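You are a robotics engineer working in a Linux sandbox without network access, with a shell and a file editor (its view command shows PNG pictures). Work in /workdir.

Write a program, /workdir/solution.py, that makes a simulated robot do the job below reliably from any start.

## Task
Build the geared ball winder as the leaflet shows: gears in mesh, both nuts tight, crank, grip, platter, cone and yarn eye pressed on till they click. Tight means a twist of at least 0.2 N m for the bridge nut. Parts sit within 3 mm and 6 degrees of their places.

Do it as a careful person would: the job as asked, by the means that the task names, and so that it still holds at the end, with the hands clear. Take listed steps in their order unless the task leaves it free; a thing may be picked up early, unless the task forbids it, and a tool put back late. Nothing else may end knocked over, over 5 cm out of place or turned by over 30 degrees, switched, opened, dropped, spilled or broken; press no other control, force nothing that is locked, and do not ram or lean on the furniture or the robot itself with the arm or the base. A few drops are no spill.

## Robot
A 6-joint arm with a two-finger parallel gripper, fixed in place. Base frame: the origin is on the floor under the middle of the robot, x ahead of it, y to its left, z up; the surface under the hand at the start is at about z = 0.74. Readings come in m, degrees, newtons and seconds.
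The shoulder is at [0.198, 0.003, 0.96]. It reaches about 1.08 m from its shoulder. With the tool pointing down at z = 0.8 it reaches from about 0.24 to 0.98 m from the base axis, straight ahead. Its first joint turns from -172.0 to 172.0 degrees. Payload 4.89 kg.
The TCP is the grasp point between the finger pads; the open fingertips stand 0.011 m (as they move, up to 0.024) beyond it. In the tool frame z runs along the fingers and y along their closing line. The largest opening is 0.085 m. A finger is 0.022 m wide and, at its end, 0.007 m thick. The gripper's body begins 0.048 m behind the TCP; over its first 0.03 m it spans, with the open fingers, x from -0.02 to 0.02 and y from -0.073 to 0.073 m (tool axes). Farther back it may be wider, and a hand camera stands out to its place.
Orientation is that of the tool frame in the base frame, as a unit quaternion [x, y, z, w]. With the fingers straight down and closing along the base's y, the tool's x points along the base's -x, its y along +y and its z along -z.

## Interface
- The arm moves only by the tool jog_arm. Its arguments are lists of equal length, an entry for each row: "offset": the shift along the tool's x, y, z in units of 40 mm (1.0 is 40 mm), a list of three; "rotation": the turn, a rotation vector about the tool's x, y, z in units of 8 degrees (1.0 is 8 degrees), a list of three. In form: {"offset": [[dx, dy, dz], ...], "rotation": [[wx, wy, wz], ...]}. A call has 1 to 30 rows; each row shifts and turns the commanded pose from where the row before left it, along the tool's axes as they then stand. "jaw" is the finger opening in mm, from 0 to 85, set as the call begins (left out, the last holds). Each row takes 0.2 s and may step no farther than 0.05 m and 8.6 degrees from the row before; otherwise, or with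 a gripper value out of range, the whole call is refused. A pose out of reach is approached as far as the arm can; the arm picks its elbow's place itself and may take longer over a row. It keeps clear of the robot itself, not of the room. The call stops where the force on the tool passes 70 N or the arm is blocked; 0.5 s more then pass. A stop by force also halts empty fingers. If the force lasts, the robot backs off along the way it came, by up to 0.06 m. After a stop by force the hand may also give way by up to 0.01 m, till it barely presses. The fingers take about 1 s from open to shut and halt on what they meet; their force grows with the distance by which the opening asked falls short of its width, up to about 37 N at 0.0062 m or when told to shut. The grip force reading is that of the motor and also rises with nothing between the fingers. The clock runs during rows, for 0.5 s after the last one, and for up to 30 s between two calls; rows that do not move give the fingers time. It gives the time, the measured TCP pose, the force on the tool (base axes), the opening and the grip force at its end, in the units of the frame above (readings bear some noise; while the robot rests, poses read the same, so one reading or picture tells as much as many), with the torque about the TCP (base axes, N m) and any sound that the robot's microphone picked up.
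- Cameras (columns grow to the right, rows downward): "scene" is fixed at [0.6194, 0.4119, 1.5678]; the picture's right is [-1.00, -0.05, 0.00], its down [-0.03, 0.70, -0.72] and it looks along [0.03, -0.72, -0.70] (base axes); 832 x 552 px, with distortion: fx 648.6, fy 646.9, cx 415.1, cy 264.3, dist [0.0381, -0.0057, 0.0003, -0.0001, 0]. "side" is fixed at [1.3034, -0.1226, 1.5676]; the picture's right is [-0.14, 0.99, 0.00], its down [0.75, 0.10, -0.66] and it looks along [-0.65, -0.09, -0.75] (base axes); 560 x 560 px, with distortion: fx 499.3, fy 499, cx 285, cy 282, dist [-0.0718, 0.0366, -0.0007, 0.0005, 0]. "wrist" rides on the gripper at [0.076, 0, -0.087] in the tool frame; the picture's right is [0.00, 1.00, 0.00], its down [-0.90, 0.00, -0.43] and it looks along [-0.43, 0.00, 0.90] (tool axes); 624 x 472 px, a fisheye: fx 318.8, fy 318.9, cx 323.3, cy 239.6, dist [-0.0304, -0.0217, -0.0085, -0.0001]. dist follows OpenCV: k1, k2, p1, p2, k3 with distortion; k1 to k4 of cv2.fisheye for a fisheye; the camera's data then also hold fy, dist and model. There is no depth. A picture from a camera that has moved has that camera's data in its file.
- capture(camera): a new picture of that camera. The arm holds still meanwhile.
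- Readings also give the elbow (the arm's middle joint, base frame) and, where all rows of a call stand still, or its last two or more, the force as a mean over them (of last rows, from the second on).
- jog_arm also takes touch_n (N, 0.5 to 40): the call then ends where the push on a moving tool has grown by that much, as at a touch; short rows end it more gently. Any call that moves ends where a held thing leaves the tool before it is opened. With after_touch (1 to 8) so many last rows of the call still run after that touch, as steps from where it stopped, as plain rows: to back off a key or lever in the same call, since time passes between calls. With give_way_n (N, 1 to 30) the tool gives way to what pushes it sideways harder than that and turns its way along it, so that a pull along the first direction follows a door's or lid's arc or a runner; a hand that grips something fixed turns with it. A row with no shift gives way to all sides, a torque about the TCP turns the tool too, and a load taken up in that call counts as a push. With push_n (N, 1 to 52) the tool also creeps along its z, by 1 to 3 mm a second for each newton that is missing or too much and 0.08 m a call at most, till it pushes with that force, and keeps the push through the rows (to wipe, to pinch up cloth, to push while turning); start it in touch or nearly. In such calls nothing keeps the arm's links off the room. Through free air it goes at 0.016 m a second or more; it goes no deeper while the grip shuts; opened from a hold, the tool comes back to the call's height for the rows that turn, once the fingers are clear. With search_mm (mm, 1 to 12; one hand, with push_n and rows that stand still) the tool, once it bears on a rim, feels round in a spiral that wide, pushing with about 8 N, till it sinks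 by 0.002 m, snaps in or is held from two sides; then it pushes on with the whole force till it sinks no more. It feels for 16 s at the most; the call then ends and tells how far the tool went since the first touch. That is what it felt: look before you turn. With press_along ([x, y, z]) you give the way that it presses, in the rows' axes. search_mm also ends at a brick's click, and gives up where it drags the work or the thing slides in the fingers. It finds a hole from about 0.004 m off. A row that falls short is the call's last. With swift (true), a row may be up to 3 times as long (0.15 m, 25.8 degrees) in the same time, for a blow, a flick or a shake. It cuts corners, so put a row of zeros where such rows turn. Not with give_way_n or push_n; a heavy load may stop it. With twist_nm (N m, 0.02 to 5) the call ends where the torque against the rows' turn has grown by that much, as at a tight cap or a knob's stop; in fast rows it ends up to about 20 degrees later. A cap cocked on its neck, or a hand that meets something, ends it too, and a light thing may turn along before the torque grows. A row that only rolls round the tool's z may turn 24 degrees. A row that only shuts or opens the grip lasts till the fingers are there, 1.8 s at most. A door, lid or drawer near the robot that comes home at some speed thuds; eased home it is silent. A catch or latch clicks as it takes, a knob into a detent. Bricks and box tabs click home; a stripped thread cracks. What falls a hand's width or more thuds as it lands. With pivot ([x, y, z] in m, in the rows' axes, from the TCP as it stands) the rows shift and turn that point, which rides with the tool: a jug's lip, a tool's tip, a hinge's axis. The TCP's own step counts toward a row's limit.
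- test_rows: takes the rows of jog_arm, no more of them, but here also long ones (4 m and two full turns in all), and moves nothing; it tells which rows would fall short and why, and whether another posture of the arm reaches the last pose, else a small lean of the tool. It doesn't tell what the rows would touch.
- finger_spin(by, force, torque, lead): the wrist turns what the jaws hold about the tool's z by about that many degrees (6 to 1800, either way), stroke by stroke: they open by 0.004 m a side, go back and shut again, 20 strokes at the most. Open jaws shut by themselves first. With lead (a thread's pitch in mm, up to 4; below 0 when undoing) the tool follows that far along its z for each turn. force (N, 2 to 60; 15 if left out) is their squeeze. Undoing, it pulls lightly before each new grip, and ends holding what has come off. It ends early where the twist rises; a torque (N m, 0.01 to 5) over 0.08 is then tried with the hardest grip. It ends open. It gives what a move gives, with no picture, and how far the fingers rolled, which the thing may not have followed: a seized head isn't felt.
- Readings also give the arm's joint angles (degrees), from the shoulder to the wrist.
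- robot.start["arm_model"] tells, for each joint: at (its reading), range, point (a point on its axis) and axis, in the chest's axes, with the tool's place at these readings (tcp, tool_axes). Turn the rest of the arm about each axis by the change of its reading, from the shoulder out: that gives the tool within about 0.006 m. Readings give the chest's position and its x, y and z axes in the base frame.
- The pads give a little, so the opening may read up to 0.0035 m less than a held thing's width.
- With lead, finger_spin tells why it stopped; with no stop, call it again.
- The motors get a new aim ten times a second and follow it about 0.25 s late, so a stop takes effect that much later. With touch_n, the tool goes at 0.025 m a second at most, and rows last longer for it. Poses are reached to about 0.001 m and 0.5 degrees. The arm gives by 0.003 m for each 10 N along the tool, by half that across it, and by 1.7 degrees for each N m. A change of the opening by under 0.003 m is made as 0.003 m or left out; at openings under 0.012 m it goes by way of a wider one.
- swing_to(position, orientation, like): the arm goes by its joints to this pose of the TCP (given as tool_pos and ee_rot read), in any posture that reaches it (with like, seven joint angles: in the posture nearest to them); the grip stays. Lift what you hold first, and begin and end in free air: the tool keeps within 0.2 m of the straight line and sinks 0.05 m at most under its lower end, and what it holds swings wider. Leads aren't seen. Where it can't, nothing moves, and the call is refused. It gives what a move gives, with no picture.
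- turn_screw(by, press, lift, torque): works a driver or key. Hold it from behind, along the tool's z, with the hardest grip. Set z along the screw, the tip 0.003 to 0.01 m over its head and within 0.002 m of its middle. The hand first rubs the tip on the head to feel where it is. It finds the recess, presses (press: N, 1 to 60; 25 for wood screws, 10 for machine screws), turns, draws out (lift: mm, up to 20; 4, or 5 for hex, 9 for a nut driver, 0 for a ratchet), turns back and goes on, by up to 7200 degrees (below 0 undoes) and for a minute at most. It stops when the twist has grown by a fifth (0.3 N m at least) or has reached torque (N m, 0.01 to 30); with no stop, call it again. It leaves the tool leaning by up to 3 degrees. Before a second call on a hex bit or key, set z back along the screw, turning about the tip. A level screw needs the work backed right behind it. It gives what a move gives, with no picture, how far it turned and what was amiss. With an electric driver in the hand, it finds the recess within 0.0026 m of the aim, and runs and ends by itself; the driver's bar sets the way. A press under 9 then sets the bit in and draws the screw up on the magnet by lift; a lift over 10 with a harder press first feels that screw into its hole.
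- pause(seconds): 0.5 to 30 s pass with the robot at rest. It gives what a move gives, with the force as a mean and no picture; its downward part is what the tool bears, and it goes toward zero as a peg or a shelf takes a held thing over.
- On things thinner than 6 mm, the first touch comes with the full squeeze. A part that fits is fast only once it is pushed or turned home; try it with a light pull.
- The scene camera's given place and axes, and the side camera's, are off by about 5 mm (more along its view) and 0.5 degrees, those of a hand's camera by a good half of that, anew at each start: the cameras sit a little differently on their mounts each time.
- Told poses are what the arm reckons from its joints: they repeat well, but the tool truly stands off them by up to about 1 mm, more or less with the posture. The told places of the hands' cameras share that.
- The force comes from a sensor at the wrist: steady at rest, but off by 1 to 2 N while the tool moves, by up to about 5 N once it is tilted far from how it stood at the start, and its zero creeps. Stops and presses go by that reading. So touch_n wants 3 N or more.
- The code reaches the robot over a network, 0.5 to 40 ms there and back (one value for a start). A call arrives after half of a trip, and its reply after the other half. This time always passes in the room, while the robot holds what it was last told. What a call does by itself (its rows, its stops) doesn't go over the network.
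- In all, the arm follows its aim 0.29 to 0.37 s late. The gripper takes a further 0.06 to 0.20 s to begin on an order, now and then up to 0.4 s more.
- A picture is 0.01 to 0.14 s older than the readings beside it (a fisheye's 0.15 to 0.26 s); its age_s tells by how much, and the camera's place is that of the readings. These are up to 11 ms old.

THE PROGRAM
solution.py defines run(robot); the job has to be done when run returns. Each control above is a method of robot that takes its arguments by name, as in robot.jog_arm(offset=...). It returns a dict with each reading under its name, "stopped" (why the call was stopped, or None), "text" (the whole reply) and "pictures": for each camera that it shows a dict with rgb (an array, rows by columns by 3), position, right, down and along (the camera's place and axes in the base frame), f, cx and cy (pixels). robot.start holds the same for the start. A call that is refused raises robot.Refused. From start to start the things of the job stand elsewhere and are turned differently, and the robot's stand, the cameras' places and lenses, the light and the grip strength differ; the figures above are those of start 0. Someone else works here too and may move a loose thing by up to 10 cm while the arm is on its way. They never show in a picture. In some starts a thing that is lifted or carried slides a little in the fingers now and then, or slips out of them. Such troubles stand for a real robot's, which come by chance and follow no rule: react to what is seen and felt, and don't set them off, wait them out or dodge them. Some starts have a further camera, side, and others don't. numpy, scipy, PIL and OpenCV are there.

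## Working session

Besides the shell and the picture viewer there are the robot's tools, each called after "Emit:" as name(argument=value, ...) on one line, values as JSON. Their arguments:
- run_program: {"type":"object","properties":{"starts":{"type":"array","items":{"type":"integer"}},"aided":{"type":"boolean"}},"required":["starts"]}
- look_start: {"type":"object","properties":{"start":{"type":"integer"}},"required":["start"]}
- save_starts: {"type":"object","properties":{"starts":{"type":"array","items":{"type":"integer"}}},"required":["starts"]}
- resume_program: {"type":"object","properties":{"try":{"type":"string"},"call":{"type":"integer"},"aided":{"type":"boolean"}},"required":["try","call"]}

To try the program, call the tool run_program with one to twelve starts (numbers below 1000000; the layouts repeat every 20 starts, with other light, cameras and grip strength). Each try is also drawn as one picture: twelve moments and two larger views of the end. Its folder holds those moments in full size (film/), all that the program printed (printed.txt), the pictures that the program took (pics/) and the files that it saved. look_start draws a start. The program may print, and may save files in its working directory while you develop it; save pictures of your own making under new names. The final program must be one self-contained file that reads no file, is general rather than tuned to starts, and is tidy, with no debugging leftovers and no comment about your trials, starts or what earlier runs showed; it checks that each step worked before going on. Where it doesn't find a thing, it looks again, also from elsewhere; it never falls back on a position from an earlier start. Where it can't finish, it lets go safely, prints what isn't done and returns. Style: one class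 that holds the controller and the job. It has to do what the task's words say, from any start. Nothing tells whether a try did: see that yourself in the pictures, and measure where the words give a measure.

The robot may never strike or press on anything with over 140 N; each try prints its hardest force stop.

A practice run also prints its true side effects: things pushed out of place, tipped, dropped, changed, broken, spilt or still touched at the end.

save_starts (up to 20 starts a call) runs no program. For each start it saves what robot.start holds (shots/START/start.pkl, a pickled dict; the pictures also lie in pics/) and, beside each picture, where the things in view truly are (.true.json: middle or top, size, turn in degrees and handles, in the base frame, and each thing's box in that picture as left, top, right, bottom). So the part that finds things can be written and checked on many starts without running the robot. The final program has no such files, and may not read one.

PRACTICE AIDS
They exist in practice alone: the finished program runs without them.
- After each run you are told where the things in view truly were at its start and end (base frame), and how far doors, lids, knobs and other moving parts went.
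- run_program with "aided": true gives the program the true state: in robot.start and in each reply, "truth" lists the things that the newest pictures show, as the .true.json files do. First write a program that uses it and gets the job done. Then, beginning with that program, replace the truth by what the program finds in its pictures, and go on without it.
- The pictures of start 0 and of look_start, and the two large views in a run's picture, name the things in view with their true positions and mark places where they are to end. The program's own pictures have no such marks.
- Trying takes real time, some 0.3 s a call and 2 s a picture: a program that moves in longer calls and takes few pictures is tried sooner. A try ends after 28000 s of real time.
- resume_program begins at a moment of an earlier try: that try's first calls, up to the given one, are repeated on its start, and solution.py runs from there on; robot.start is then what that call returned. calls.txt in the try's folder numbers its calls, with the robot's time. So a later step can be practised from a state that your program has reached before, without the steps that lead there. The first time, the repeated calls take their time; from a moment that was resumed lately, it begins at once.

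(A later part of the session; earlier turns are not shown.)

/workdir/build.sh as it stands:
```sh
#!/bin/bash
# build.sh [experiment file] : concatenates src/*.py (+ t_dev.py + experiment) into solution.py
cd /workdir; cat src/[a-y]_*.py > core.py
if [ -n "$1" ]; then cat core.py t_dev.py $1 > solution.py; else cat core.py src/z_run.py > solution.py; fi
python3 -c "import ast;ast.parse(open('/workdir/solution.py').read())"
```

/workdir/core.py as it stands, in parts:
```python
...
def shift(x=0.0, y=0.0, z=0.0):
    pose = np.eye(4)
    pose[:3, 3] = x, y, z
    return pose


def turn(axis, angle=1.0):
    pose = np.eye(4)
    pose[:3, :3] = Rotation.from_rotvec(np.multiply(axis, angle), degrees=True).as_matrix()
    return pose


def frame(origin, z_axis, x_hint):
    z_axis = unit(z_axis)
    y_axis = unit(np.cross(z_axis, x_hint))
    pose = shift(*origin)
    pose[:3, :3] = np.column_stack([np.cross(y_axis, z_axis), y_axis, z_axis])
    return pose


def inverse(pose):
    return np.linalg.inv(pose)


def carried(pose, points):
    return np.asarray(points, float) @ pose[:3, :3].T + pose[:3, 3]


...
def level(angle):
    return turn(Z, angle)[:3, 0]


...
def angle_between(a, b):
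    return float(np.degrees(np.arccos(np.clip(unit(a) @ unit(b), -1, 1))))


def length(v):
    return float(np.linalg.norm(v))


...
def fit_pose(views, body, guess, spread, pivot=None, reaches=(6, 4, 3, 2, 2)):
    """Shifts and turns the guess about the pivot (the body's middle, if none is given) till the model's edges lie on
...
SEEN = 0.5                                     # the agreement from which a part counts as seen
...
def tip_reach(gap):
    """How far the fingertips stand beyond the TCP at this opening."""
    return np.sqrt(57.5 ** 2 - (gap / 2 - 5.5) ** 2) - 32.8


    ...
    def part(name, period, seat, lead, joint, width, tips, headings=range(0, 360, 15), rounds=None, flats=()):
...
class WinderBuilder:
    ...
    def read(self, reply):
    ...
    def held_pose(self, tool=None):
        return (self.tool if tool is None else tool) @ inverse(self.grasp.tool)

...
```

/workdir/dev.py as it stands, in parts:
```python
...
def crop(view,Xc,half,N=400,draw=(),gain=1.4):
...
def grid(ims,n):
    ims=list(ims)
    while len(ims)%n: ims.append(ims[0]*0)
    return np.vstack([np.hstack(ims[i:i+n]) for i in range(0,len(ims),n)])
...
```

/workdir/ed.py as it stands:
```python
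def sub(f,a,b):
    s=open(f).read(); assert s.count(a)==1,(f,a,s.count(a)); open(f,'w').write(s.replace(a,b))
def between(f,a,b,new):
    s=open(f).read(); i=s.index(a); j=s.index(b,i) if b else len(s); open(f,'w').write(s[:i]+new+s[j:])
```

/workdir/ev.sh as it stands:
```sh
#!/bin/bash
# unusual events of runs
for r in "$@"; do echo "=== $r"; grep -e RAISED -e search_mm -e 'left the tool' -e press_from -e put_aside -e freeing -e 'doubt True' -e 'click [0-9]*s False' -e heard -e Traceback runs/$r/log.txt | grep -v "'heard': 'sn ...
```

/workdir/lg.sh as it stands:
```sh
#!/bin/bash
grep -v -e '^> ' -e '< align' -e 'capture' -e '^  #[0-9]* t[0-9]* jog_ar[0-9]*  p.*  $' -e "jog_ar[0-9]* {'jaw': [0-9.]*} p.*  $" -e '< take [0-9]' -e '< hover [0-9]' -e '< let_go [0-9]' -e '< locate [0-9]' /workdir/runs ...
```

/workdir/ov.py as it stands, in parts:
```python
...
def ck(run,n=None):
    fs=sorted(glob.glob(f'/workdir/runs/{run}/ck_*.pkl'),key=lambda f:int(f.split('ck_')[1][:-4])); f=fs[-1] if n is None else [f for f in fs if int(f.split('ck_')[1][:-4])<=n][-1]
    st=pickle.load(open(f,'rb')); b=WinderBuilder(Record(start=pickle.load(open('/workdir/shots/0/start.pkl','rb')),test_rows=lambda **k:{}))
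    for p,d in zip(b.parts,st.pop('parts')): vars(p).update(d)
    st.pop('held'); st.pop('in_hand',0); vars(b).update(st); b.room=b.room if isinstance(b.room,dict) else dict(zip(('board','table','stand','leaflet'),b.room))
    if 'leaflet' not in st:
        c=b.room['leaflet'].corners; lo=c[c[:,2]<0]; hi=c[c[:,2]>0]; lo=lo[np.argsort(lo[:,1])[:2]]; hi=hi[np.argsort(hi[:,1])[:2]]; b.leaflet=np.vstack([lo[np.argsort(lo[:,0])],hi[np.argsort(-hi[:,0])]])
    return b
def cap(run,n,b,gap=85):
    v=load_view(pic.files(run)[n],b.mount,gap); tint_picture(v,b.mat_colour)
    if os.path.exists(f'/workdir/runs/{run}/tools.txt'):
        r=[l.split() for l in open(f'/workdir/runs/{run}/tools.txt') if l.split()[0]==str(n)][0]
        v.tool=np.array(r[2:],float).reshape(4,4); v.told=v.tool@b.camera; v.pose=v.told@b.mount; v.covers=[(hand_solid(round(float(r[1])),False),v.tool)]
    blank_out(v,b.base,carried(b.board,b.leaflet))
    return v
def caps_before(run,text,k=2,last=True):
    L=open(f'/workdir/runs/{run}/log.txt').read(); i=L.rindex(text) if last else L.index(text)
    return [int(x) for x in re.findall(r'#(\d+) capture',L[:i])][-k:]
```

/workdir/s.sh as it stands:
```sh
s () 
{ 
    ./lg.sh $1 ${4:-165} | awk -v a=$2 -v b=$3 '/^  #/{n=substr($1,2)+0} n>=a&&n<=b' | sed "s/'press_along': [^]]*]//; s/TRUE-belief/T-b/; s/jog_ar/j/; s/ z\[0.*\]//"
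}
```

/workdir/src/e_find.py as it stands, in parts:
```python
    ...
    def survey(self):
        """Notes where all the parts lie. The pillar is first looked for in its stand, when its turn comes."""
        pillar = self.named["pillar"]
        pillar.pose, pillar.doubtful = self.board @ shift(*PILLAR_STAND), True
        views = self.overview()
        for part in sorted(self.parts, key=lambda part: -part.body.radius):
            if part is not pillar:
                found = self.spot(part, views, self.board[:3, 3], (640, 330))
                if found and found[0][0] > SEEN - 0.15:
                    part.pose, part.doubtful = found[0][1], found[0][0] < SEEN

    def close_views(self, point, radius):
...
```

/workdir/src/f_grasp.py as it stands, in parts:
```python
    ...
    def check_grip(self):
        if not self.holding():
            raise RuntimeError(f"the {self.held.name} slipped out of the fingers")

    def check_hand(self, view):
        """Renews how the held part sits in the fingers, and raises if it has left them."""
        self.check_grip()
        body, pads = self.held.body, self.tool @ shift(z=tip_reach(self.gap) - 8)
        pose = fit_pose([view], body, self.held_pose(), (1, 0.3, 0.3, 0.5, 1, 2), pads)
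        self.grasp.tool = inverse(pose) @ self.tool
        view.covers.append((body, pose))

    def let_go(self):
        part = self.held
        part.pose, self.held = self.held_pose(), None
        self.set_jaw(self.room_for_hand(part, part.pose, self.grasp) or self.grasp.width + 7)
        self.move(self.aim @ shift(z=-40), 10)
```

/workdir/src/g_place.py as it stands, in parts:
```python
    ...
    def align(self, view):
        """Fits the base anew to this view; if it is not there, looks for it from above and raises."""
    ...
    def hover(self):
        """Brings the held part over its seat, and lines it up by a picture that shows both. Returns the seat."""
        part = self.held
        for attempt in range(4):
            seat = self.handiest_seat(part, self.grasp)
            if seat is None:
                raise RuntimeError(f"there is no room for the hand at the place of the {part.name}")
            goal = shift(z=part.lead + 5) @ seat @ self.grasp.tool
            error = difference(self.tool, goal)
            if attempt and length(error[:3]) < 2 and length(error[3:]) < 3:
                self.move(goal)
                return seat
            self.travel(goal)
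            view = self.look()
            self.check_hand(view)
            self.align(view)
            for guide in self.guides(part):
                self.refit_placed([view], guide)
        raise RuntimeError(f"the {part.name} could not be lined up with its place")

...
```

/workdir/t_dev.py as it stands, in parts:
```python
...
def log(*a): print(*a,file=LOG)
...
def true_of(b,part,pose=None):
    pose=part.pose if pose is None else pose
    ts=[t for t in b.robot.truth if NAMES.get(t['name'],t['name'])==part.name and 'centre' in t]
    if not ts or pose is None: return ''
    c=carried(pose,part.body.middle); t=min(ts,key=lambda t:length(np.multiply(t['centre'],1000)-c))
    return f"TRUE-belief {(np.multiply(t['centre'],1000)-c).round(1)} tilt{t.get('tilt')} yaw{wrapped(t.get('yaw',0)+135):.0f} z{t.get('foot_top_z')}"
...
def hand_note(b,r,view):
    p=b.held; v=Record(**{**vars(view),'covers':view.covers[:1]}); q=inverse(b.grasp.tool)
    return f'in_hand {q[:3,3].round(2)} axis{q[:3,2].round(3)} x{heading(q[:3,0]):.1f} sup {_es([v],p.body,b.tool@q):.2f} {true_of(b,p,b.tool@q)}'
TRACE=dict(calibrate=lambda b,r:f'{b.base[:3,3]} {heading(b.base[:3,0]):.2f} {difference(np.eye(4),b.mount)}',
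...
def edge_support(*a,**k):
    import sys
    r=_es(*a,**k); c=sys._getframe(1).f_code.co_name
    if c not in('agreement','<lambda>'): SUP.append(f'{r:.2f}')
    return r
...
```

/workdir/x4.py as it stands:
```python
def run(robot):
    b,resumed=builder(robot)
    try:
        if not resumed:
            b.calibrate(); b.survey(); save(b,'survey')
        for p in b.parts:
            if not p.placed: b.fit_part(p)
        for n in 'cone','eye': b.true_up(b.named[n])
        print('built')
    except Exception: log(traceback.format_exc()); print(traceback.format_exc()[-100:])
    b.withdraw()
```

```bash
cd /workdir; N=5 W=130 ./ev.sh 030_start{40,43,45,31,38,27,32,33,39,48,30,34}; awk '/> fit_part cone/{p=1} p' runs/030_start40/log.txt | grep -v '^>' | sed "s/'press_along': [^]]*]//; s/jog_ar/j/" | cut -c1-190 | head -70
```

```text
=== 030_start40
< hover RAISED RuntimeError('there is no room for the hand at the place of the bridge') []
< hover RAISED RuntimeError('there is no room for the hand at the place of the bridge') []
> put_aside
< put_aside 3s  
  #220 t315 jog_ar11  p[-253.1  -10.5   69.9] F[-0.6 -0.5  0.2] g4.0 stopped in row 4: the held thing left the tool; the commanded
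=== 030_start43
  #91 t131 jog_ar4 {'touch_n': 8} p[-266.8 -154.1   35.9] F[-0.3  0.2 -1. ] g18.0 stopped in row 4: the held thing left the tool; 
< check_hand RAISED RuntimeError('the large gear slipped out of the fingers') []
> freeing cone
< freeing 2s w46 o62 lean 0 cost 5.0 [338.63  39.14   2.53] tilt91.4 yaw-28.0 
  #682 t1029 jog_ar10  p[167.6 -28.4 101. ] F[0.1 1.1 1.1] g0.0 stopped in row 8: the held thing left the tool; the commanded pose
=== 030_start45
  #115 t155 jog_ar10  p[-175.7 -145.1   86.2] F[ 0.   0.3 -0.7] g0.0 stopped in row 4: the held thing left the tool; the commanded
< hover RAISED RuntimeError('the arm was stopped on its way (stopped in row 4: the held thing left the tool; the commanded pose is
  #222 t306 jog_ar7 {'push_n': 9, , 'search_mm': 3} p[ 8.9 29.4 36. ] F[-0.9  1.3  5.1] g53.8 stopped in row 7: it sank and bears 
> freeing grip
< freeing 5s w38 o54 lean 13 cost 9.3 [221.52   2.07  -2.36] tilt102.6 yaw163.1 
=== 030_start31
  #287 t717 jog_ar27  p[293.4 -71.9  88.8] F[-0.6 -0.2  0. ] g0.0 stopped in row 8: the held thing left the tool; the commanded po
< hover RAISED RuntimeError('the arm was stopped on its way (stopped in row 8: the held thing left the tool; the commanded pose is
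=== 030_start38
  #287 t733 jog_ar25  p[161.9 -84.1  89.1] F[-0.8  0.1  0. ] g0.0 stopped in row 8: the held thing left the tool; the commanded po
< hover RAISED RuntimeError('the arm was stopped on its way (stopped in row 8: the held thing left the tool; the commanded pose is
  #385 t909 jog_ar7 {'push_n': 9, , 'search_mm': 3} p[65.3 -0.8 97.8] F[0.1 0.6 6. ] g36.0 stopped in row 7: it sank and bears aga
< press_till_click 3s False 
< check_seat 2s doubt True off [0.1 0.  0.2] turned 1.4 [52.51  0.04 32.97] tilt0.1 yaw1.4  sup 0.11 0.15 0.14 0.15 0.13
=== 030_start27
  #95 t133 jog_ar6  p[-109.    17.4   85.3] F[ 0.  -0.5  0.3] g0.0 stopped in row 5: the held thing left the tool; the commanded p
< hover RAISED RuntimeError('the arm was stopped on its way (stopped in row 5: the held thing left the tool; the commanded pose is
  #246 t326 jog_ar7 {'push_n': 9, , 'search_mm': 3} p[10.3 56.  51.2] F[-0.2  0.2  7.6] g25.4 stopped in row 7: it sank and bears 
> freeing crank
< freeing 2s w31 o47 lean 0 cost 10.1 [192.83 -21.43 -19.98] tilt4.3 yaw75.4 
=== 030_start32
  #191 t274 jog_ar4 {'touch_n': 8} p[-370.2   -4.    28.7] F[ 0.2 -0.7 -0.6] g30.1 stopped in row 4: the held thing left the tool;
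< check_hand RAISED RuntimeError('the bridge slipped out of the fingers') []
> freeing crank
< freeing 2s w17 o33 lean 0 cost 5.0 [ 119.67 -182.56  -21.02] tilt0.0 yaw90.2 
=== 030_start33
< close_on RAISED RuntimeError('the large gear is not where it was') ['0.06']
  #258 t508 jog_ar7 {'push_n': 9, , 'search_mm': 3} p[  9.4 -56.8  58.1] F[-0.7  1.8  6.4] g27.2 stopped in row 7: it sank and bea
=== 030_start39
  #171 t235 jog_ar4 {'touch_n': 8} p[-160.   -19.9   27.6] F[-0.7 -0.5  0. ] g0.0 stopped in row 4: the held thing left the tool; 
< check_hand RAISED RuntimeError('the spacer slipped out of the fingers') []
  #224 t299 jog_ar7 {'push_n': 9, , 'search_mm': 3} p[10.2 31.4 37.1] F[-0.8  0.9  6.2] g54.0 stopped in row 7: it sank and bears 
> freeing grip
< freeing 2s w26 o42 lean 0 cost 6.5 [325.59  18.3  -11.74] tilt79.2 yaw-77.4 
=== 030_start48
  #190 t272 jog_ar11  p[-136.7  -36.6   68.7] F[-0.2 -0.1  0.2] g5.8 stopped in row 8: the held thing left the tool; the commanded
< hover RAISED RuntimeError('the arm was stopped on its way (stopped in row 8: the held thing left the tool; the commanded pose is
> freeing cone
< freeing 1s w46 o62 lean 0 cost 5.0 [318.81  42.65   6.62] tilt104.2 yaw-135.3 
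=== 030_start30
> freeing cone
< freeing 1s w46 o62 lean 0 cost 5.0 [ 243.75 -116.99    5.91] tilt101.8 yaw-171.7 
=== 030_start34
> freeing cone
< freeing 1s w46 o62 lean 0 cost 5.0 [  62.51 -120.43    1.79] tilt84.7 yaw18.9 
  #411 t920 j30 {'jaw': 85} p[515.4 -29.7  94.5] F[-0.2 -0.6  0.1] g84.8   
  #412 t921 j4 {'jaw': 85} p[595.  -34.6  95. ] F[ 0.2  0.  -0.4] g84.8   
  #413 t922 j1  p[595.  -34.6  94.9] F[ 0.3  0.1 -0.1] g84.8   
  #414 capture
  #416 t926 j13 {'jaw': 85} p[577.6 -24.2  94.8] F[-0.1  0.3  0. ] g84.8   
  #417 t926 j1  p[577.6 -24.2  94.8] F[-0.2  0.2 -0. ] g84.8   
  #418 capture
< spot 9s 0.92 [609.68 -69.41  -1.52] tilt104.1 yaw173.6 
< confirm 16s True 0.92 [609.68 -69.41  -1.52] tilt104.1 yaw173.6  
< locate 17s  
< freeing 1s w46 o62 lean 0 cost 5.0 [ 112.98 -117.66    6.49] tilt104.1 yaw-36.4 
  #420 t940 j24 {'jaw': 62} p[602.3 -59.4  44.2] F[ 0.6  0.6 -0.1] g62.0   
  #421 t941 j1  p[602.1 -59.4  44.2] F[ 0.6  0.5 -0. ] g62.0   
  #422 capture
  #423 t942 j1  p[600.8 -59.5  45. ] F[-0.4 -0.2  0.4] g62.0   
  #424 t945 j10 {'touch_n': 7} p[601.6 -59.3   6.9] F[-0.2  0.   0.6] g62.0   
  #425 t948 j7 {'jaw': 0} p[601.6 -59.2   7. ] F[ 0.  -0.1  0.6] g44.4   
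< close_on 8s  sup 0.96
  #426 t949 j4 {'touch_n': 8} p[601.6 -59.4  26.7] F[-0.1  0.  -1. ] g44.4   
  #427 t950 j1  p[601.7 -59.4  26.7] F[-0.1  0.1 -1. ] g44.4   
  #428 capture
< check_hand 0s in_hand [-12.5    0.01   9.04] axis[ 0.97 -0.    0.25] x-43.7 sup 0.94  
< take 11s  
  #430 t954 j27  p[331.9 -97.5  68.4] F[-0.3 -0.1 -0.1] g12.8 stopped in row 15: the held thing left the tool; the commanded pose is now the measured one  
  #431 t955 j2  p[331.9 -97.5  68.3] F[-0.3 -0.2  0. ] g0.0   
  #432 t956 j1  p[331.9 -97.5  68.3] F[-0.3 -0.2  0. ] g0.0  {'heard': 'thud, thud'} 
< recover 1s  
  #434 t957 j2 {'jaw': 85} p[ 316.9 -106.   102.1] F[ 0.4 -0.4 -0.2] g73.2   
  #435 t958 j1  p[ 317.1 -106.1  102.5] F[ 0.  -0.4  0. ] g85.3   
  #436 capture
  #438 t962 j13 {'jaw': 85} p[ 297.7 -103.5  103.1] F[ 0.2 -0.6  0.3] g85.3   
  #439 t962 j1  p[ 297.7 -103.6  103.1] F[-0.2 -0.5  0.3] g85.3   
  #440 capture
< spot 0s   
< confirm 7s False 0.00 [342.58 -90.99   6.7 ] tilt104.9 yaw-105.8  
  #442 t965 j6 {'jaw': 85} p[256.8 -43.8 136.4] F[-0.1 -0.2 -0.4] g85.3   
  #443 t966 j1  p[256.8 -43.6 136.5] F[-0.3 -0.2 -0.4] g85.3   
  #444 capture
  #446 t968 j4 {'jaw': 85} p[ 289.1 -161.4  136.9] F[ 0.1 -1.  -0.7] g85.3   
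  #447 t968 j1  p[ 288.9 -161.3  136.9] F[ 0.4 -1.2 -0.8] g85.3   
  #448 capture
  #450 t970 j4 {'jaw': 85} p[374.5 -75.3 137.8] F[-1.  -0.1 -0.4] g85.3   
  #451 t971 j1  p[374.6 -75.3 137.9] F[-0.7  0.  -0.3] g85.3   
  #452 capture
< spot 0s   
  #454 t975 j13 {'jaw': 85} p[-130.2 -112.   126.7] F[ 0.1 -0.9  0.4] g85.3   
  #455 t976 j1  p[-130.1 -112.   126.8] F[ 0.1 -0.8  0.3] g85.3   
  #456 capture
  #458 t978 j5 {'jaw': 85} p[-330.1 -112.7  126.8] F[ 0.  -0.3 -0.5] g85.3   
  #459 t979 j1  p[-330.1 -112.7  126.9] F[-0.1 -0.5 -0.4] g85.3   
  #460 capture
  #462 t982 j11 {'jaw': 85} p[-311.4   13.2  121.4] F[0.2 0.6 0.9] g85.3   
  #463 t983 j1  p[-311.5   13.1  121.7] F[0.4 0.5 0.8] g85.3   
  #464 capture
  #466 t986 j10 {'jaw': 85} p[-130.3   57.9  128. ] F[ 0.2 -0.1 -0.5] g85.3   
  #467 t987 j1  p[-130.4   57.8  127.9] F[ 0.2 -0.  -0.3] g85.3   
  #468 capture
  #470 t989 j8 {'jaw': 85} p[ 110.  -111.9  127.7] F[ 0.2 -0.7 -0.2] g85.3   
  #471 t990 j1  p[ 109.9 -112.   127.7] F[ 0.3 -0.7 -0.3] g85.3   
  #472 capture
  #474 t992 j5 {'jaw': 85} p[149.6  57.9 127.6] F[-0.2 -0.2 -0.9] g85.3   
  #475 t993 j1  p[149.5  57.8 127.5] F[-0.2 -0.2 -0.8] g85.3   
  #476 capture
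  #478 t995 j5 {'jaw': 85} p[330.7  68.6 126.8] F[-0.6 -0.2 -0.5] g85.3   
  #479 t996 j1  p[329.8  68.8 126.8] F[-0.2 -0.5 -0.7] g85.3   
  #480 capture
  #482 t998 j6 {'jaw': 85} p[364.1 169.4 121.4] F[ 0.6 -0.3  1.1] g85.3   
  #483 t999 j1  p[364.2 169.6 121.6] F[ 0.7 -0.   0.9] g85.3   
  #484 capture
  #486 t1000 j4 {'jaw': 85} p[487.5 125.5 120.8] F[-0.1  0.3  0.6] g85.3   
```

View /workdir/runs/030_start40/film.png

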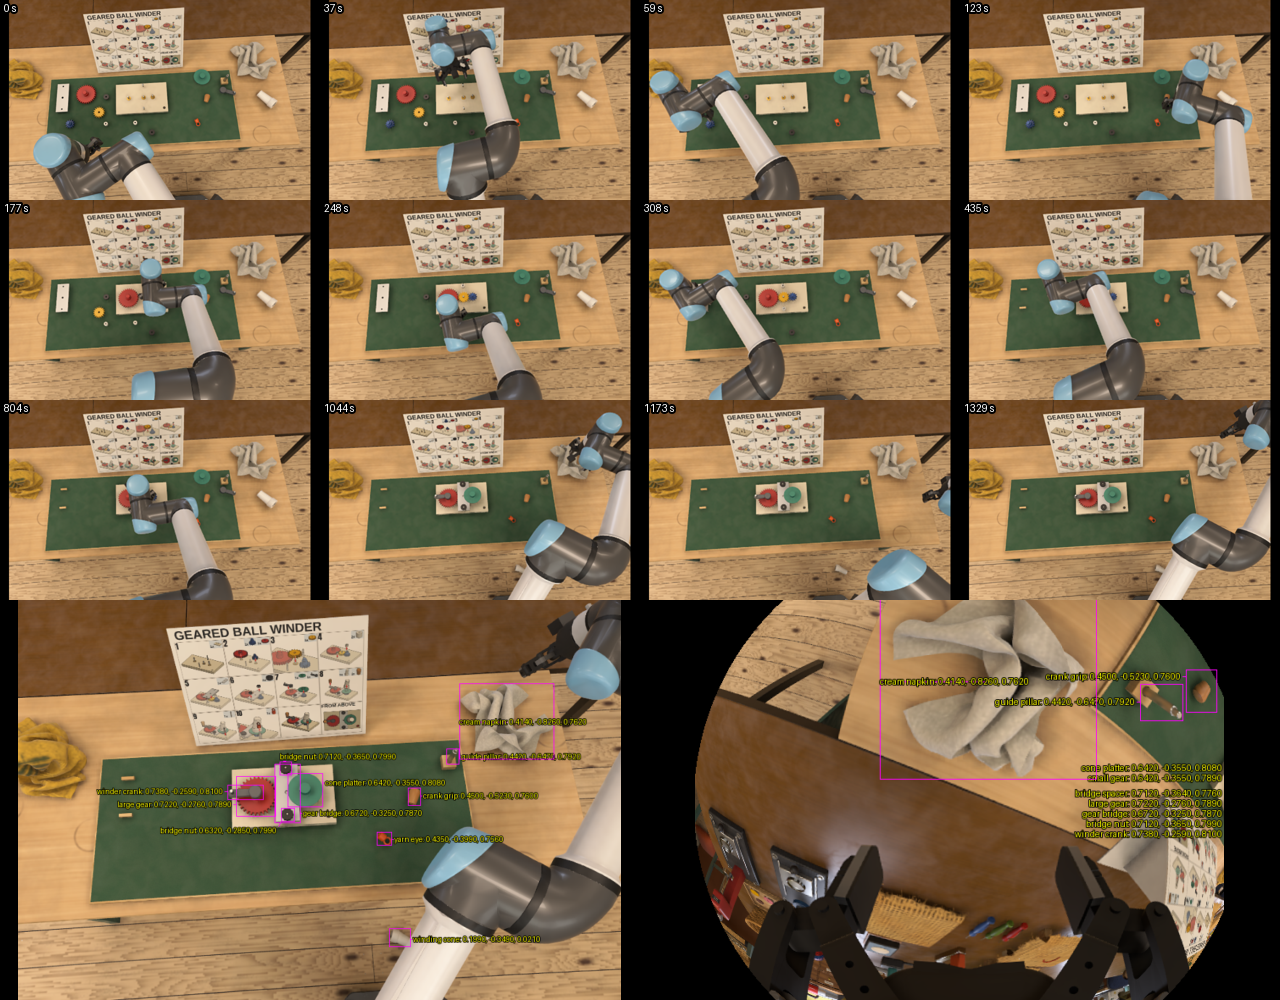

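```bash
cd /workdir && . s.sh; s 030_start40 204 222 | grep -v '^>' | head -32; echo; s 030_start38 372 400 | grep -v -e '^>' -e capture | head -40; echo; grep -e '^< true_up' -e '^< refit_placed.*\(cone\|crank\)' -e '^< check_seat' runs/030_start32/log.txt | tail -12 | cut -c1-150
```

```text
  #214 t308 j10 {'touch_n': 7} p[-369.3   -2.5    9.3] F[ 0.2 -0.1 -0.2] g70.0   
< close_on 7s  sup 0.97
  #216 t312 j4 {'touch_n': 8} p[-369.    -2.9   28.7] F[ 0.4  0.5 -2.2] g54.0   
< check_hand 0s in_hand [-28.81   0.    22.22] axis[ 0.01 -0.01 -1.  ] x90.0 sup 0.96  
< hover RAISED RuntimeError('the arm was stopped on its way (stopped in row 4: the held thing left the tool; the commanded pose is now the measured one)') []
< recover 1s  
< spot 2s 0.97 [-354.71   24.49  -12.65] tilt17.9 yaw-179.8 
< confirm 7s True 0.90 [-354.71   24.49  -12.65] tilt17.9 yaw-179.8  
< top_grasp 0s None 
< freeing 0s None 

  #374 t879 j10 {'touch_n': 7} p[276.5 -54.5  62.4] F[-0.4  0.2  0.2] g53.3   
< close_on 6s  sup 0.92
  #376 t884 j4 {'touch_n': 8} p[276.3 -54.4  82.5] F[-0.1  0.4 -0.9] g36.3   
< check_hand 0s in_hand [ 9.79 -0.06 83.39] axis[-0.01  0.   -1.  ] x179.7 sup 0.85  
  #380 t890 j24  p[ 62.5   0.8 137.2] F[-2.6 -0.4  0.9] g36.0   3s
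< check_hand 0s in_hand [ 9.08 -0.23 83.58] axis[ 0.01  0.   -1.  ] x179.1 sup 0.18  
  #384 t895 j10 {'touch_n': 6} p[ 62.    0.6 127.3] F[-0.6 -0.4  1. ] g36.0 TOUCH7  
  #385 t909 j7 {'push_n': 9, , 'search_mm': 3} p[65.3 -0.8 97.8] F[0.1 0.6 6. ] g36.0 stopped in row 7: it sank and bears again
  #387 t912 j7 {'touch_n': 6} p[ 65.5  -0.5 114.6] F[-0.1 -0.1 -0.7] g36.0   
< insert 22s over -2.0 [58.89 -1.69 30.82] tilt2.3 yaw0.6 
  #388 t914 j7 {'push_n': 12, } p[65.8  0.2 91. ] F[-0.6 -0.4  2. ] g36.0   
< press_till_click 3s False 
< check_seat 2s doubt True off [0.1 0.  0.2] turned 1.4 [52.51  0.04 32.97] tilt0.1 yaw1.4  sup 0.11 0.15 0.14 0.15 0.13
< spot 43s 0.83 0.22 0.00 0.00 [179.25  30.02   1.43] tilt77.4 yaw87.3 
< confirm 48s True 0.83 [179.25  30.02   1.43] tilt77.4 yaw87.3  
< righting 18s 62 leans 35 42 cost 6.9 [237.22   0.58 -21.  ] tilt0.0 yaw-14.9 

< check_seat 1s doubt False off [ 0.  -0.2  0.5] turned 0.5 [-59.83   0.25  28.3 ] tilt0.5 yaw-179.9  sup 0.69 0.69 0.69
< refit_placed 1s crank [-59.82   0.46  28.32] tilt0.5 yaw-180.0 0.72 0.72 n1 
< true_up 6s [-59.82   0.46  28.32] tilt0.5 yaw-180.0  
< check_seat 3s doubt False off [-0.1  0.3  0.5] turned 0.7 [52.31  0.26 33.28] tilt0.4 yaw0.7  sup 0.86 0.87 0.87 0.87 0.85
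< refit_placed 1s crank [-59.7    0.4   28.33] tilt0.5 yaw179.7 0.79 0.79 n1 
< check_seat 4s doubt False off [ 0.  -0.1  0.9] turned 0.4 [-111.78    0.79   38.66] tilt0.4 yaw120.2  sup 0.91 0.91 0.90 0.89 0.27
< check_seat 3s doubt False off [ 0.1  0.1 -1.5] turned 0.2 [103.15 -53.9  -17.46] tilt0.2 yaw166.8  sup 0.48 0.47 0.48 0.53 0.52
< check_seat 2s doubt False off [-0.1  0.1 -0.6] turned 0.4 [103.07 -53.53  58.37] tilt0.3 yaw-179.6  sup 0.84 0.83 0.33
< refit_placed 0s cone [52.43  0.32 33.28] tilt0.4 yaw3.5 0.72 0.72 n1 
< refit_placed 0s cone [51.66  0.33 33.47] tilt0.3 yaw-2.0 0.73 0.73 n1 
< true_up 20s [51.66  0.33 33.47] tilt0.3 yaw-2.0  
< true_up 5s [103.43 -53.36  58.39] tilt0.3 yaw179.8  
```

```bash
cd /workdir && . s.sh; awk '/> fit_part bridge/{p=1} p' runs/030_start40/log.txt | grep -v -e '^>' -e capture -e 'jog_ar1 ' | sed "s/'press_along': [^]]*]//; s/jog_ar/j/" | cut -c1-150 | head -60; cat > d26.py <<'E'
exec(open('/workdir/ov.py').read())
run=sys.argv[1]; ims=[]
for n in map(int,sys.argv[2:]):
    b=ck(run,n); v=cap(run,n,b); ims.append(np.uint8(v.rgb[...,::-1]))
cv2.imwrite('v/a.png',np.hstack(ims))
E
grep capture runs/030_start38/log.txt | awk '{n=substr($1,2)+0; if(n>374&&n<386) printf "%d ",n}'; python3 d26.py 030_start38 378 382
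```

```text
< top_grasp 0s 70 
  #185 t267 j12 {'jaw': 70} p[-379.    -4.6   40.9] F[-0.3 -0.6  0.3] g70.8   
  #189 t272 j10 {'touch_n': 7} p[-370.    -2.9    4. ] F[-0.1 -0.3  0. ] g70.8   
  #190 t274 j7 {'jaw': 0} p[-369.7   -3.     4.2] F[-0.4 -0.1  0.1] g54.0   
< close_on 7s  sup 0.71
  #191 t276 j5 {'touch_n': 8} p[-369.6   -3.2   23.9] F[-0.4 -0.2 -1.6] g54.0   
< check_hand 0s in_hand [-29.75   0.17  19.44] axis[ 0.02 -0.   -1.  ] x89.4 sup 0.61  
< take 10s  
< hover RAISED RuntimeError('there is no room for the hand at the place of the bridge') []
  #194 t278 j2  p[-369.5   -3.2   24.3] F[-0.   0.1 -1.6] g54.0   
< recover 1s  
< hover RAISED RuntimeError('there is no room for the hand at the place of the bridge') []
  #196 t280 j2  p[-369.5   -3.2   24.3] F[-0.   0.1 -1.6] g54.0   
< recover 1s  
  #198 t284 j7 {'touch_n': 4} p[-369.3   -2.4    4.3] F[ 0.2 -0.6  0.4] g54.0 stopped in row 7: TOUCH's line, as far along as the tool got  
  #199 t286 j4 {'jaw': 70.0} p[-369.3   -2.4    4.3] F[-0.2 -0.4  0.4] g70.0   
  #200 t287 j4  p[-370.4   -4.1   44.3] F[0.5 0.1 0.1] g70.0   
< let_go 1s  
< put_aside 3s  
  #202 t290 j10 {'jaw': 85} p[-363.6   32.8  105.4] F[-0.2 -0.6  0.2] g85.3   
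  #206 t297 j26 {'jaw': 85} p[-376.    22.6  104.8] F[ 0.2  0.1 -0.2] g85.3   
< confirm 5s True 0.78 [-368.95   26.08  -12.69] tilt0.0 yaw-179.9  
< locate 5s  
< top_grasp 0s 70 
  #210 t303 j21 {'jaw': 70} p[-368.9   -3.    48.2] F[-0.1  0.2  0.2] g70.0   
  #214 t308 j10 {'touch_n': 7} p[-369.3   -2.5    9.3] F[ 0.2 -0.1 -0.2] g70.0   
  #215 t311 j7 {'jaw': 0} p[-369.3   -2.7    9.3] F[-0.  -0.4  0.1] g54.0   
< close_on 7s  sup 0.97
  #216 t312 j4 {'touch_n': 8} p[-369.    -2.9   28.7] F[ 0.4  0.5 -2.2] g54.0   
< check_hand 0s in_hand [-28.81   0.    22.22] axis[ 0.01 -0.01 -1.  ] x90.0 sup 0.96  
< take 10s  
  #220 t315 j11  p[-253.1  -10.5   69.9] F[-0.6 -0.5  0.2] g4.0 stopped in row 4: the held thing left the tool; the commanded pose is now the measured
< hover RAISED RuntimeError('the arm was stopped on its way (stopped in row 4: the held thing left the tool; the commanded pose is now the measured on
  #221 t316 j2  p[-253.2  -10.3   70.2] F[-0.3 -0.1  0.1] g0.0   
< recover 1s  
  #224 t318 j2 {'jaw': 85} p[-251.1   26.9   99.4] F[-0.3 -0.4  0.2] g62.8   
  #228 t323 j13 {'jaw': 85} p[-261.3   20.3   99.8] F[ 0.3 -0.5  0.2] g85.3   
< spot 2s 0.97 [-354.71   24.49  -12.65] tilt17.9 yaw-179.8 
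< confirm 7s True 0.90 [-354.71   24.49  -12.65] tilt17.9 yaw-179.8  
< locate 7s  
< top_grasp 0s None 
< freeing 0s None 
  #232 t333 j30  p[-306.4  -14.8   60.4] F[ 0.2 -1.  -0.4] g85.3   
  #233 t334 j3  p[-311.4  -18.    56.4] F[ 0.2 -0.9  0.4] g85.3   
  #234 t338 j8 {'jaw': 0.0} p[-311.3  -17.8   56.5] F[ 0.5 -0.6  0.1] g0.0   
  #235 t341 j13 {'touch_n': 5} p[-311.2  -17.6    7.3] F[ 0.4 -0.1  0.2] g0.0   
  #236 t344 j10 {'touch_n': 5} p[-329.    -0.6    6.9] F[-0.7  0.4  0. ] g0.0 stopped in row 9: TOUCH's line, as far along as the tool got  
  #237 t345 j6  p[-326.5   -2.7   56.9] F[-0.2  0.1  0. ] g0.0   
< shove 9s True 
  #238 t346 j2  p[-326.2   -2.6   57.1] F[ 0.  -0.2 -0.2] g0.0   
< recover 1s  
  #241 t350 j9 {'jaw': 85} p[-362.3   39.7  106.1] F[-0.6  0.2  0.5] g85.3   
  #245 t358 j30 {'jaw': 85} p[-370.6   35.5  106.4] F[ 0.3 -1.1  0. ] g85.3   
  #246 t360 j9 {'jaw': 85} p[-372.5   34.   106.4] F[ 0.3 -1.  -0.4] g85.3   
< spot 1s 0.84 [-366.32   34.14  -12.96] tilt0.0 yaw168.8 
< confirm 8s True 0.84 [-366.32   34.14  -12.96] tilt0.0 yaw168.8  
< locate 8s  
< top_grasp 0s 70 
  #250 t370 j29 {'jaw': 70} p[-372.2    6.    45.9] F[ 0.2 -0.2  0.1] g70.4   
  #254 t374 j10 {'touch_n': 7} p[-372.2    5.5    8.3] F[-0.1 -0.5  0.8] g70.4   
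378 382 
```

View /workdir/v/a.png

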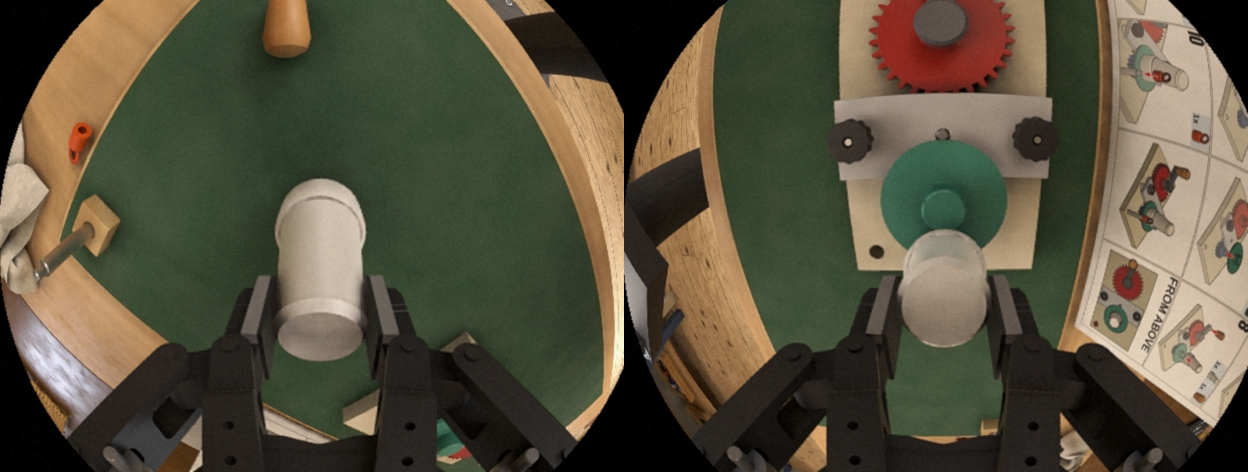

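```bash
cd /workdir && cat > hs.py <<'E'
import re,sys,glob,collections,numpy as np
S=collections.defaultdict(list)
for f in sorted(sum((glob.glob(f'/workdir/runs/{a}*/log.txt') for a in sys.argv[1:]),[])):
    for seg in open(f).read().split('> fit_part ')[1:]:
        name=seg.split('\n')[0]
        for t in seg.split('> take')[1:]:
            H=re.findall(r'< check_hand \d+s in_hand \[(.*?)\] axis\[(.*?)\] x(\S+) sup ([\d.]+)',t)
            V=[(np.array(h[0].split(),float),np.array(h[1].split(),float),float(h[3])) for h in H]
            S[name]+=[v[2] for v in V]
            for a,b in zip(V,V[1:]):
                d=np.linalg.norm(a[0]-b[0]); r=np.degrees(np.linalg.norm(a[1]-b[1]))
                if d>1.5 or r>2.5 or b[2]<0.55 or b[2]<a[2]-0.25: print(f.split('/')[3],name,(b[0]-a[0]).round(1),round(r,1),a[2],b[2])
for k,v in S.items(): print(k,len(v),np.sort(v)[:5],np.median(v))
E
python3 hs.py 030; grep -B3 -A12 '> fit_part bridge' runs/030_start40/log.txt | grep -e '^<' | cut -c1-150;  grep -A14 '< survey' runs/030_start40/log.txt | grep bridge; grep -h '^   bridge' runs/030*/log.txt | cut -c1-60
```

```text
030_start27 nut [-1.6 -0.2 -0.3] 0.6 0.58 0.46
030_start32 spacer [-0.1  0.1  0.1] 0.0 0.66 0.52
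030_start32 cone [-0.3  0.4  0.2] 3.4 0.83 0.71
030_start33 spacer [-0.2  0.3  0.2] 0.0 0.69 0.54
030_start38 cone [-0.7 -0.2  0.2] 1.1 0.85 0.18
030_start38 cone [-0.2  0.2  0. ] 0.6 0.81 0.28
030_start39 bridge [-0.4  0.   2.7] 4.0 0.96 0.92
030_start39 grip [-0.1 -0.1 -0. ] 0.0 0.43 0.45
030_start43 cone [ 0.  -0.1  0.2] 0.6 0.48 0.49
030_start43 grip [-2.2 -0.4 -0.1] 0.6 0.78 0.53
030_start45 cone [-3.7 -0.5  1.2] 4.1 0.88 0.69
030_start45 cone [-2.   0.4  0.6] 1.3 0.69 0.89
large gear 25 [0.76 0.76 0.77 0.78 0.78] 0.8
small gear 25 [0.65 0.68 0.7  0.7  0.71] 0.74
middle gear 24 [0.77 0.77 0.77 0.78 0.79] 0.81
spacer 48 [0.52 0.54 0.58 0.58 0.6 ] 0.7
bridge 28 [0.61 0.82 0.85 0.86 0.86] 0.92
nut 54 [0.46 0.58 0.61 0.62 0.62] 0.72
platter 24 [0.72 0.76 0.76 0.77 0.77] 0.81
crank 30 [0.54 0.59 0.6  0.62 0.64] 0.68
cone 58 [0.18 0.28 0.48 0.49 0.69] 0.86
grip 47 [0.43 0.45 0.53 0.63 0.64] 0.76
pillar 23 [0.53 0.67 0.67 0.7  0.7 ] 0.74
eye 47 [0.64 0.64 0.65 0.65 0.67] 0.72
< check_seat 3s doubt False off [-0.1 -0.1 -0.7] turned 0.4 [  9.78 -56.08  -0.68] tilt0.4 yaw120.1  sup 0.69 0.69 0.31 0.41 0.41 0.23 0.15 0.14 0.14 
< fit_part 19s  
< top_grasp 0s 70 
< close_on 7s  sup 0.71
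   bridge [-373.92   26.15  -16.59] tilt5.3 yaw178.8 
   bridge [-369.89   25.64  -13.13] tilt0.0 yaw-179.9 
   bridge [-369.56   25.    -12.61] tilt0.0 yaw-179.9 
   bridge [-369.3    25.68  -12.55] tilt0.0 yaw-180.0 
   bridge [-369.75   24.37  -12.67] tilt0.0 yaw179.9 
   bridge [-369.58   25.15  -12.58] tilt0.0 yaw179.9 
   bridge [-369.76   24.65  -13.2 ] tilt0.0 yaw179.9 
   bridge [-369.65   24.61  -12.67] tilt0.0 yaw-179.9 
   bridge [-369.58   26.13  -12.9 ] tilt0.0 yaw-180.0 
   bridge [-373.92   26.15  -16.59] tilt5.3 yaw178.8 
   bridge [-370.14   24.63  -12.36] tilt0.0 yaw-179.9 
   bridge [-369.64   25.02  -12.55] tilt0.0 yaw-180.0 
   bridge [-370.11   24.53  -12.29] tilt0.0 yaw-179.8 
```

```bash
cd /workdir && python3 - <<'E'
exec(open('/workdir/ed.py').read())
between('src/f_grasp.py','    def check_hand','    def let_go','''    def check_hand(self, view):
        """Renews how the held part sits between the pads, where it may have slid or swivelled. Tells whether the view
        shows it there, and raises if it has left the fingers."""
        self.check_grip()
        body, pads = self.held.body, self.tool @ shift(z=tip_reach(self.gap) - 8)
        slides = [shift(x, 0, z) for x, z in ((-3, 0), (3, 0), (0, 3), (0, -2), (-3, 3), (3, 3), (-6, 0), (6, 0))]
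        swivels = [turn(Y, sign * angle) for angle in (5, 10, 16, 22, 29, 37) for sign in (1, -1)]
        support, pose = -1.0, self.held_pose()
        for steps in [np.eye(4)], *[slides + swivels] * 3:
            fits = [fit_pose([view], body, pads @ step @ inverse(pads) @ pose, (1, 0.3, 0.3, 0.5, 1, 2), pads)
                    for step in steps]
            best = max(((edge_support([view], body, fit), fit) for fit in fits), key=first_of)
            if best[0] < support + 0.06:
                break
            support, pose = best
        if support > SEEN - 0.15:
            self.grasp.tool = inverse(pose) @ self.tool
        view.covers.append((body, self.held_pose()))
        return support > SEEN - 0.15

''')
sub('src/g_place.py','''            self.check_hand(view)
            self.align(view)
''','''            if not self.check_hand(view):
                raise RuntimeError(f"the {part.name} has shifted in the fingers")
            self.align(view)
''')
sub('src/e_find.py','''                    part.pose, part.doubtful = found[0][1], found[0][0] < SEEN
''','''                    score, part.pose = found[0]
                    part.doubtful = score < SEEN or angle_between(part.pose[:3, 2], Z) > 1
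''')
sub('t_dev.py',"{true_of(b,p,b.tool@q)}'","{true_of(b,p,b.tool@q)} n{len(SUP)}{SUP.clear() or \"\"}'")
E
./build.sh x4.py; cat > d27.py <<'E'
"""replays check_hand on all logged in-hand views"""
exec(open('/workdir/ov.py').read())
ims=[]; N=0; T=0
for run in sys.argv[1:]:
    L=open(f'runs/{run}/log.txt').read()
    for m in re.finditer(r'< check_hand \d+s in_hand \[(.*?)\] axis\[(.*?)\] x(\S+) sup ([\d.]+)',L):
        n=int(re.findall(r'#(\d+) capture',L[:m.start()])[-1]); name=re.findall(r'> fit_part (.*)',L[:m.start()])[-1]
        b=ck(run,n); v=cap(run,n,b); p=b.named[name]; b.tool=v.tool; b.gap=float([l.split()[1] for l in open(f'runs/{run}/tools.txt') if l.split()[0]==str(n)][0])
        ax=np.array(m.group(2).split(),float); h=level(float(m.group(3)))
        if abs(ax[2])<0.5 and p.period: continue
        x=h-Z*(h@ax)/ax[2] if abs(ax[2])>0.5 else np.cross(ax,Y)
        q=frame(np.array(m.group(1).split(),float),ax,x); b.held=p; b.grasp=Record(tool=inverse(q),width=b.gap)
        t=time.time(); ok=b.check_hand(v); T+=time.time()-t; N+=1; v.covers=v.covers[:1]; s=edge_support([v],p.body,b.held_pose()); q2=inverse(b.grasp.tool)
        d=carried(q2,p.body.middle)-carried(q,p.body.middle); r=angle_between(q[:3,2],q2[:3,2])
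        if length(d)>0.9 or r>2 or not ok:
            print(run,n,name,ok,m.group(4),round(s,2),d.round(1),round(r,1)); ims+=[crop(v,carried(b.held_pose(),p.body.middle),p.body.radius+10,240,[(p.body,b.held_pose())])]
print(N,T/N)
cv2.imwrite('v/a.png',grid(ims+[ims[0]*0]*(-len(ims)%5),5))
E
OMP_NUM_THREADS=1 python3 d27.py 030_start{38,27,32,43,45,39}
```

```text
030_start38 177 spacer True 0.66 0.72 [-2.  -0.1  3. ] 0.7
030_start38 382 cone True 0.18 0.74 [-12.7   0.2   6.2] 29.7
030_start38 419 cone True 0.28 0.77 [ 5.   0.9 10.2] 2.3
030_start27 243 nut True 0.46 0.76 [ 2.8  0.4 -4.4] 0.4
030_start32 157 spacer True 0.61 0.68 [-1.9  0.   2.9] 0.4
030_start32 177 spacer True 0.52 0.6 [-2.3  0.1  3.2] 0.7
030_start32 370 cone True 0.71 0.81 [-0.3 -0.2  1. ] 1.1
030_start43 177 spacer True 0.65 0.76 [-1.8  0.   3.1] 0.8
030_start43 197 spacer True 0.67 0.74 [-2.2 -0.   3.2] 1.0
030_start43 653 grip True 0.53 0.72 [ 0.2  0.1 -2.2] 1.3
030_start43 706 pillar True 0.70 0.77 [-2.6  0.2  3.3] 1.7
030_start45 179 spacer True 0.70 0.76 [-2.1 -0.   3.2] 0.5
030_start45 385 cone True 0.69 0.88 [-1.2  0.   0.6] 1.2Traceback (most recent call last):
  File "/workdir/d27.py", line 12, in <module>
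    q=frame(np.array(m.group(1).split(),float),ax,x); b.held=p; b.grasp=Record(tool=inverse(q),width=b.gap)
                                                                                    ~~~~~~~^^^
  File "<string>", line 48, in inverse
    ainv = _umath_linalg.inv(a, signature=signature)
    raise LinAlgError("Singular matrix")
numpy.linalg.LinAlgError: Singular matrix
```

View /workdir/v/a.png

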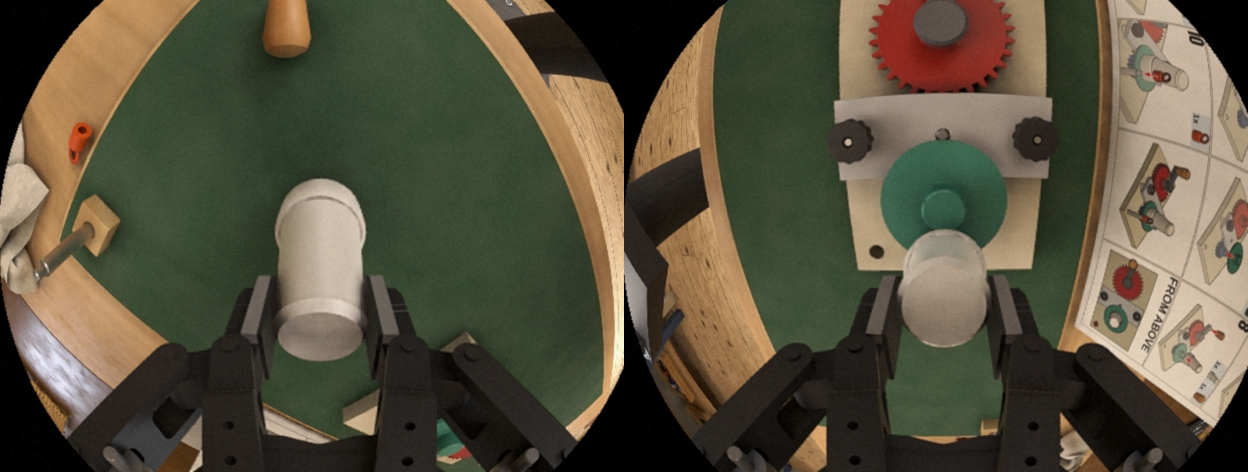

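```bash
cd /workdir && sed -i 's/if best\[0\] < support + 0.06:/if best[0] < support + 0.14:/' src/f_grasp.py && ./build.sh x4.py && sed -i 's/else np.cross(ax,Y)/else np.cross(ax,(0.3,0.5,0.8))/; s/ims+=\[crop(v,carried(b.held_pose(),p.body.middle),p.body.radius+10,240,\[(p.body,b.held_pose())\])\]/ims+=[crop(v,carried(b.held_pose(),p.body.middle),p.body.radius+10,240,o) for o in ([],[(p.body,b.tool@q)],[(p.body,b.held_pose())])]/; s/%5),5)/%6),6)/' d27.py && OMP_NUM_THREADS=1 python3 d27.py 030_start{38,27,43,45,39}; . s.sh; s 030_start27 232 250 | grep -v '^>' | cut -c1-120
```

```text
030_start38 382 cone True 0.18 0.63 [-11.5   0.    3.7] 29.9
030_start38 419 cone False 0.28 0.28 [-0.  0. -0.] 0.0
030_start27 243 nut True 0.46 0.67 [ 1.3  0.4 -2.5] 0.2
030_start43 177 spacer True 0.65 0.76 [-1.8  0.   3.1] 0.8
030_start43 653 grip True 0.53 0.72 [ 0.2  0.1 -2.2] 1.3
030_start45 385 cone True 0.69 0.88 [-1.2  0.   0.6] 1.2
030_start45 452 grip True 0.63 0.8 [-1.3 -0.3  0.9] 16.5
177 0.6566184819754908
  #233 t311 j5 {'touch_n': 8} p[-135.  -155.    25.6] F[-0.3 -0.3 -0.5] g25.7   
< check_hand 0s in_hand [-1.63  0.12 28.34] axis[ 0.01  0.   -1.  ] x147.5 sup 0.66  
< check_hand 0s in_hand [-1.52  0.07 28.14] axis[-0.  0. -1.] x145.4 sup 0.58  
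< check_hand 0s in_hand [-3.12 -0.14 27.8 ] axis[-0.01  0.   -1.  ] x144.5 sup 0.46  
  #245 t322 j10 {'touch_n': 6} p[10.8 53.3 60.2] F[-0.8  0.   1.9] g25.4 TOUCH7  
  #246 t326 j7 {'push_n': 9, , 'search_mm': 3} p[10.3 56.  51.2] F[-0.2  0.2  7.6] g25.4 stopped in row 7: it sank and b
  #248 t329 j3 {'touch_n': 6} p[10.1 56.4 51.1] F[-0.7 -0.4  0.9] g25.4 TOUCH3  
< insert 11s over 0.8 [ 8.7  59.66 23.38] tilt0.3 yaw150.1 
  #249 t330 j4 {'push_n': 5, } p[10.1 56.5 51.1] F[-1.2  0.4  4.2] g25.4   
  #250 t400 finger0 {'by': 1181, 'force': 20, 'torque': 0.35, 'lead': 1.0} p[10.1 56.  48.1] F[-0.7 -0.4  0.3] g37.8  {'
< check_seat 2s doubt False off [-0.3 -0.1  2.4] turned 2.0 [ 9.51 55.95 24.99] tilt0.6 yaw-28.0  sup 0.87 0.87 0.87 0.3
< top_grasp 0s 43 
```

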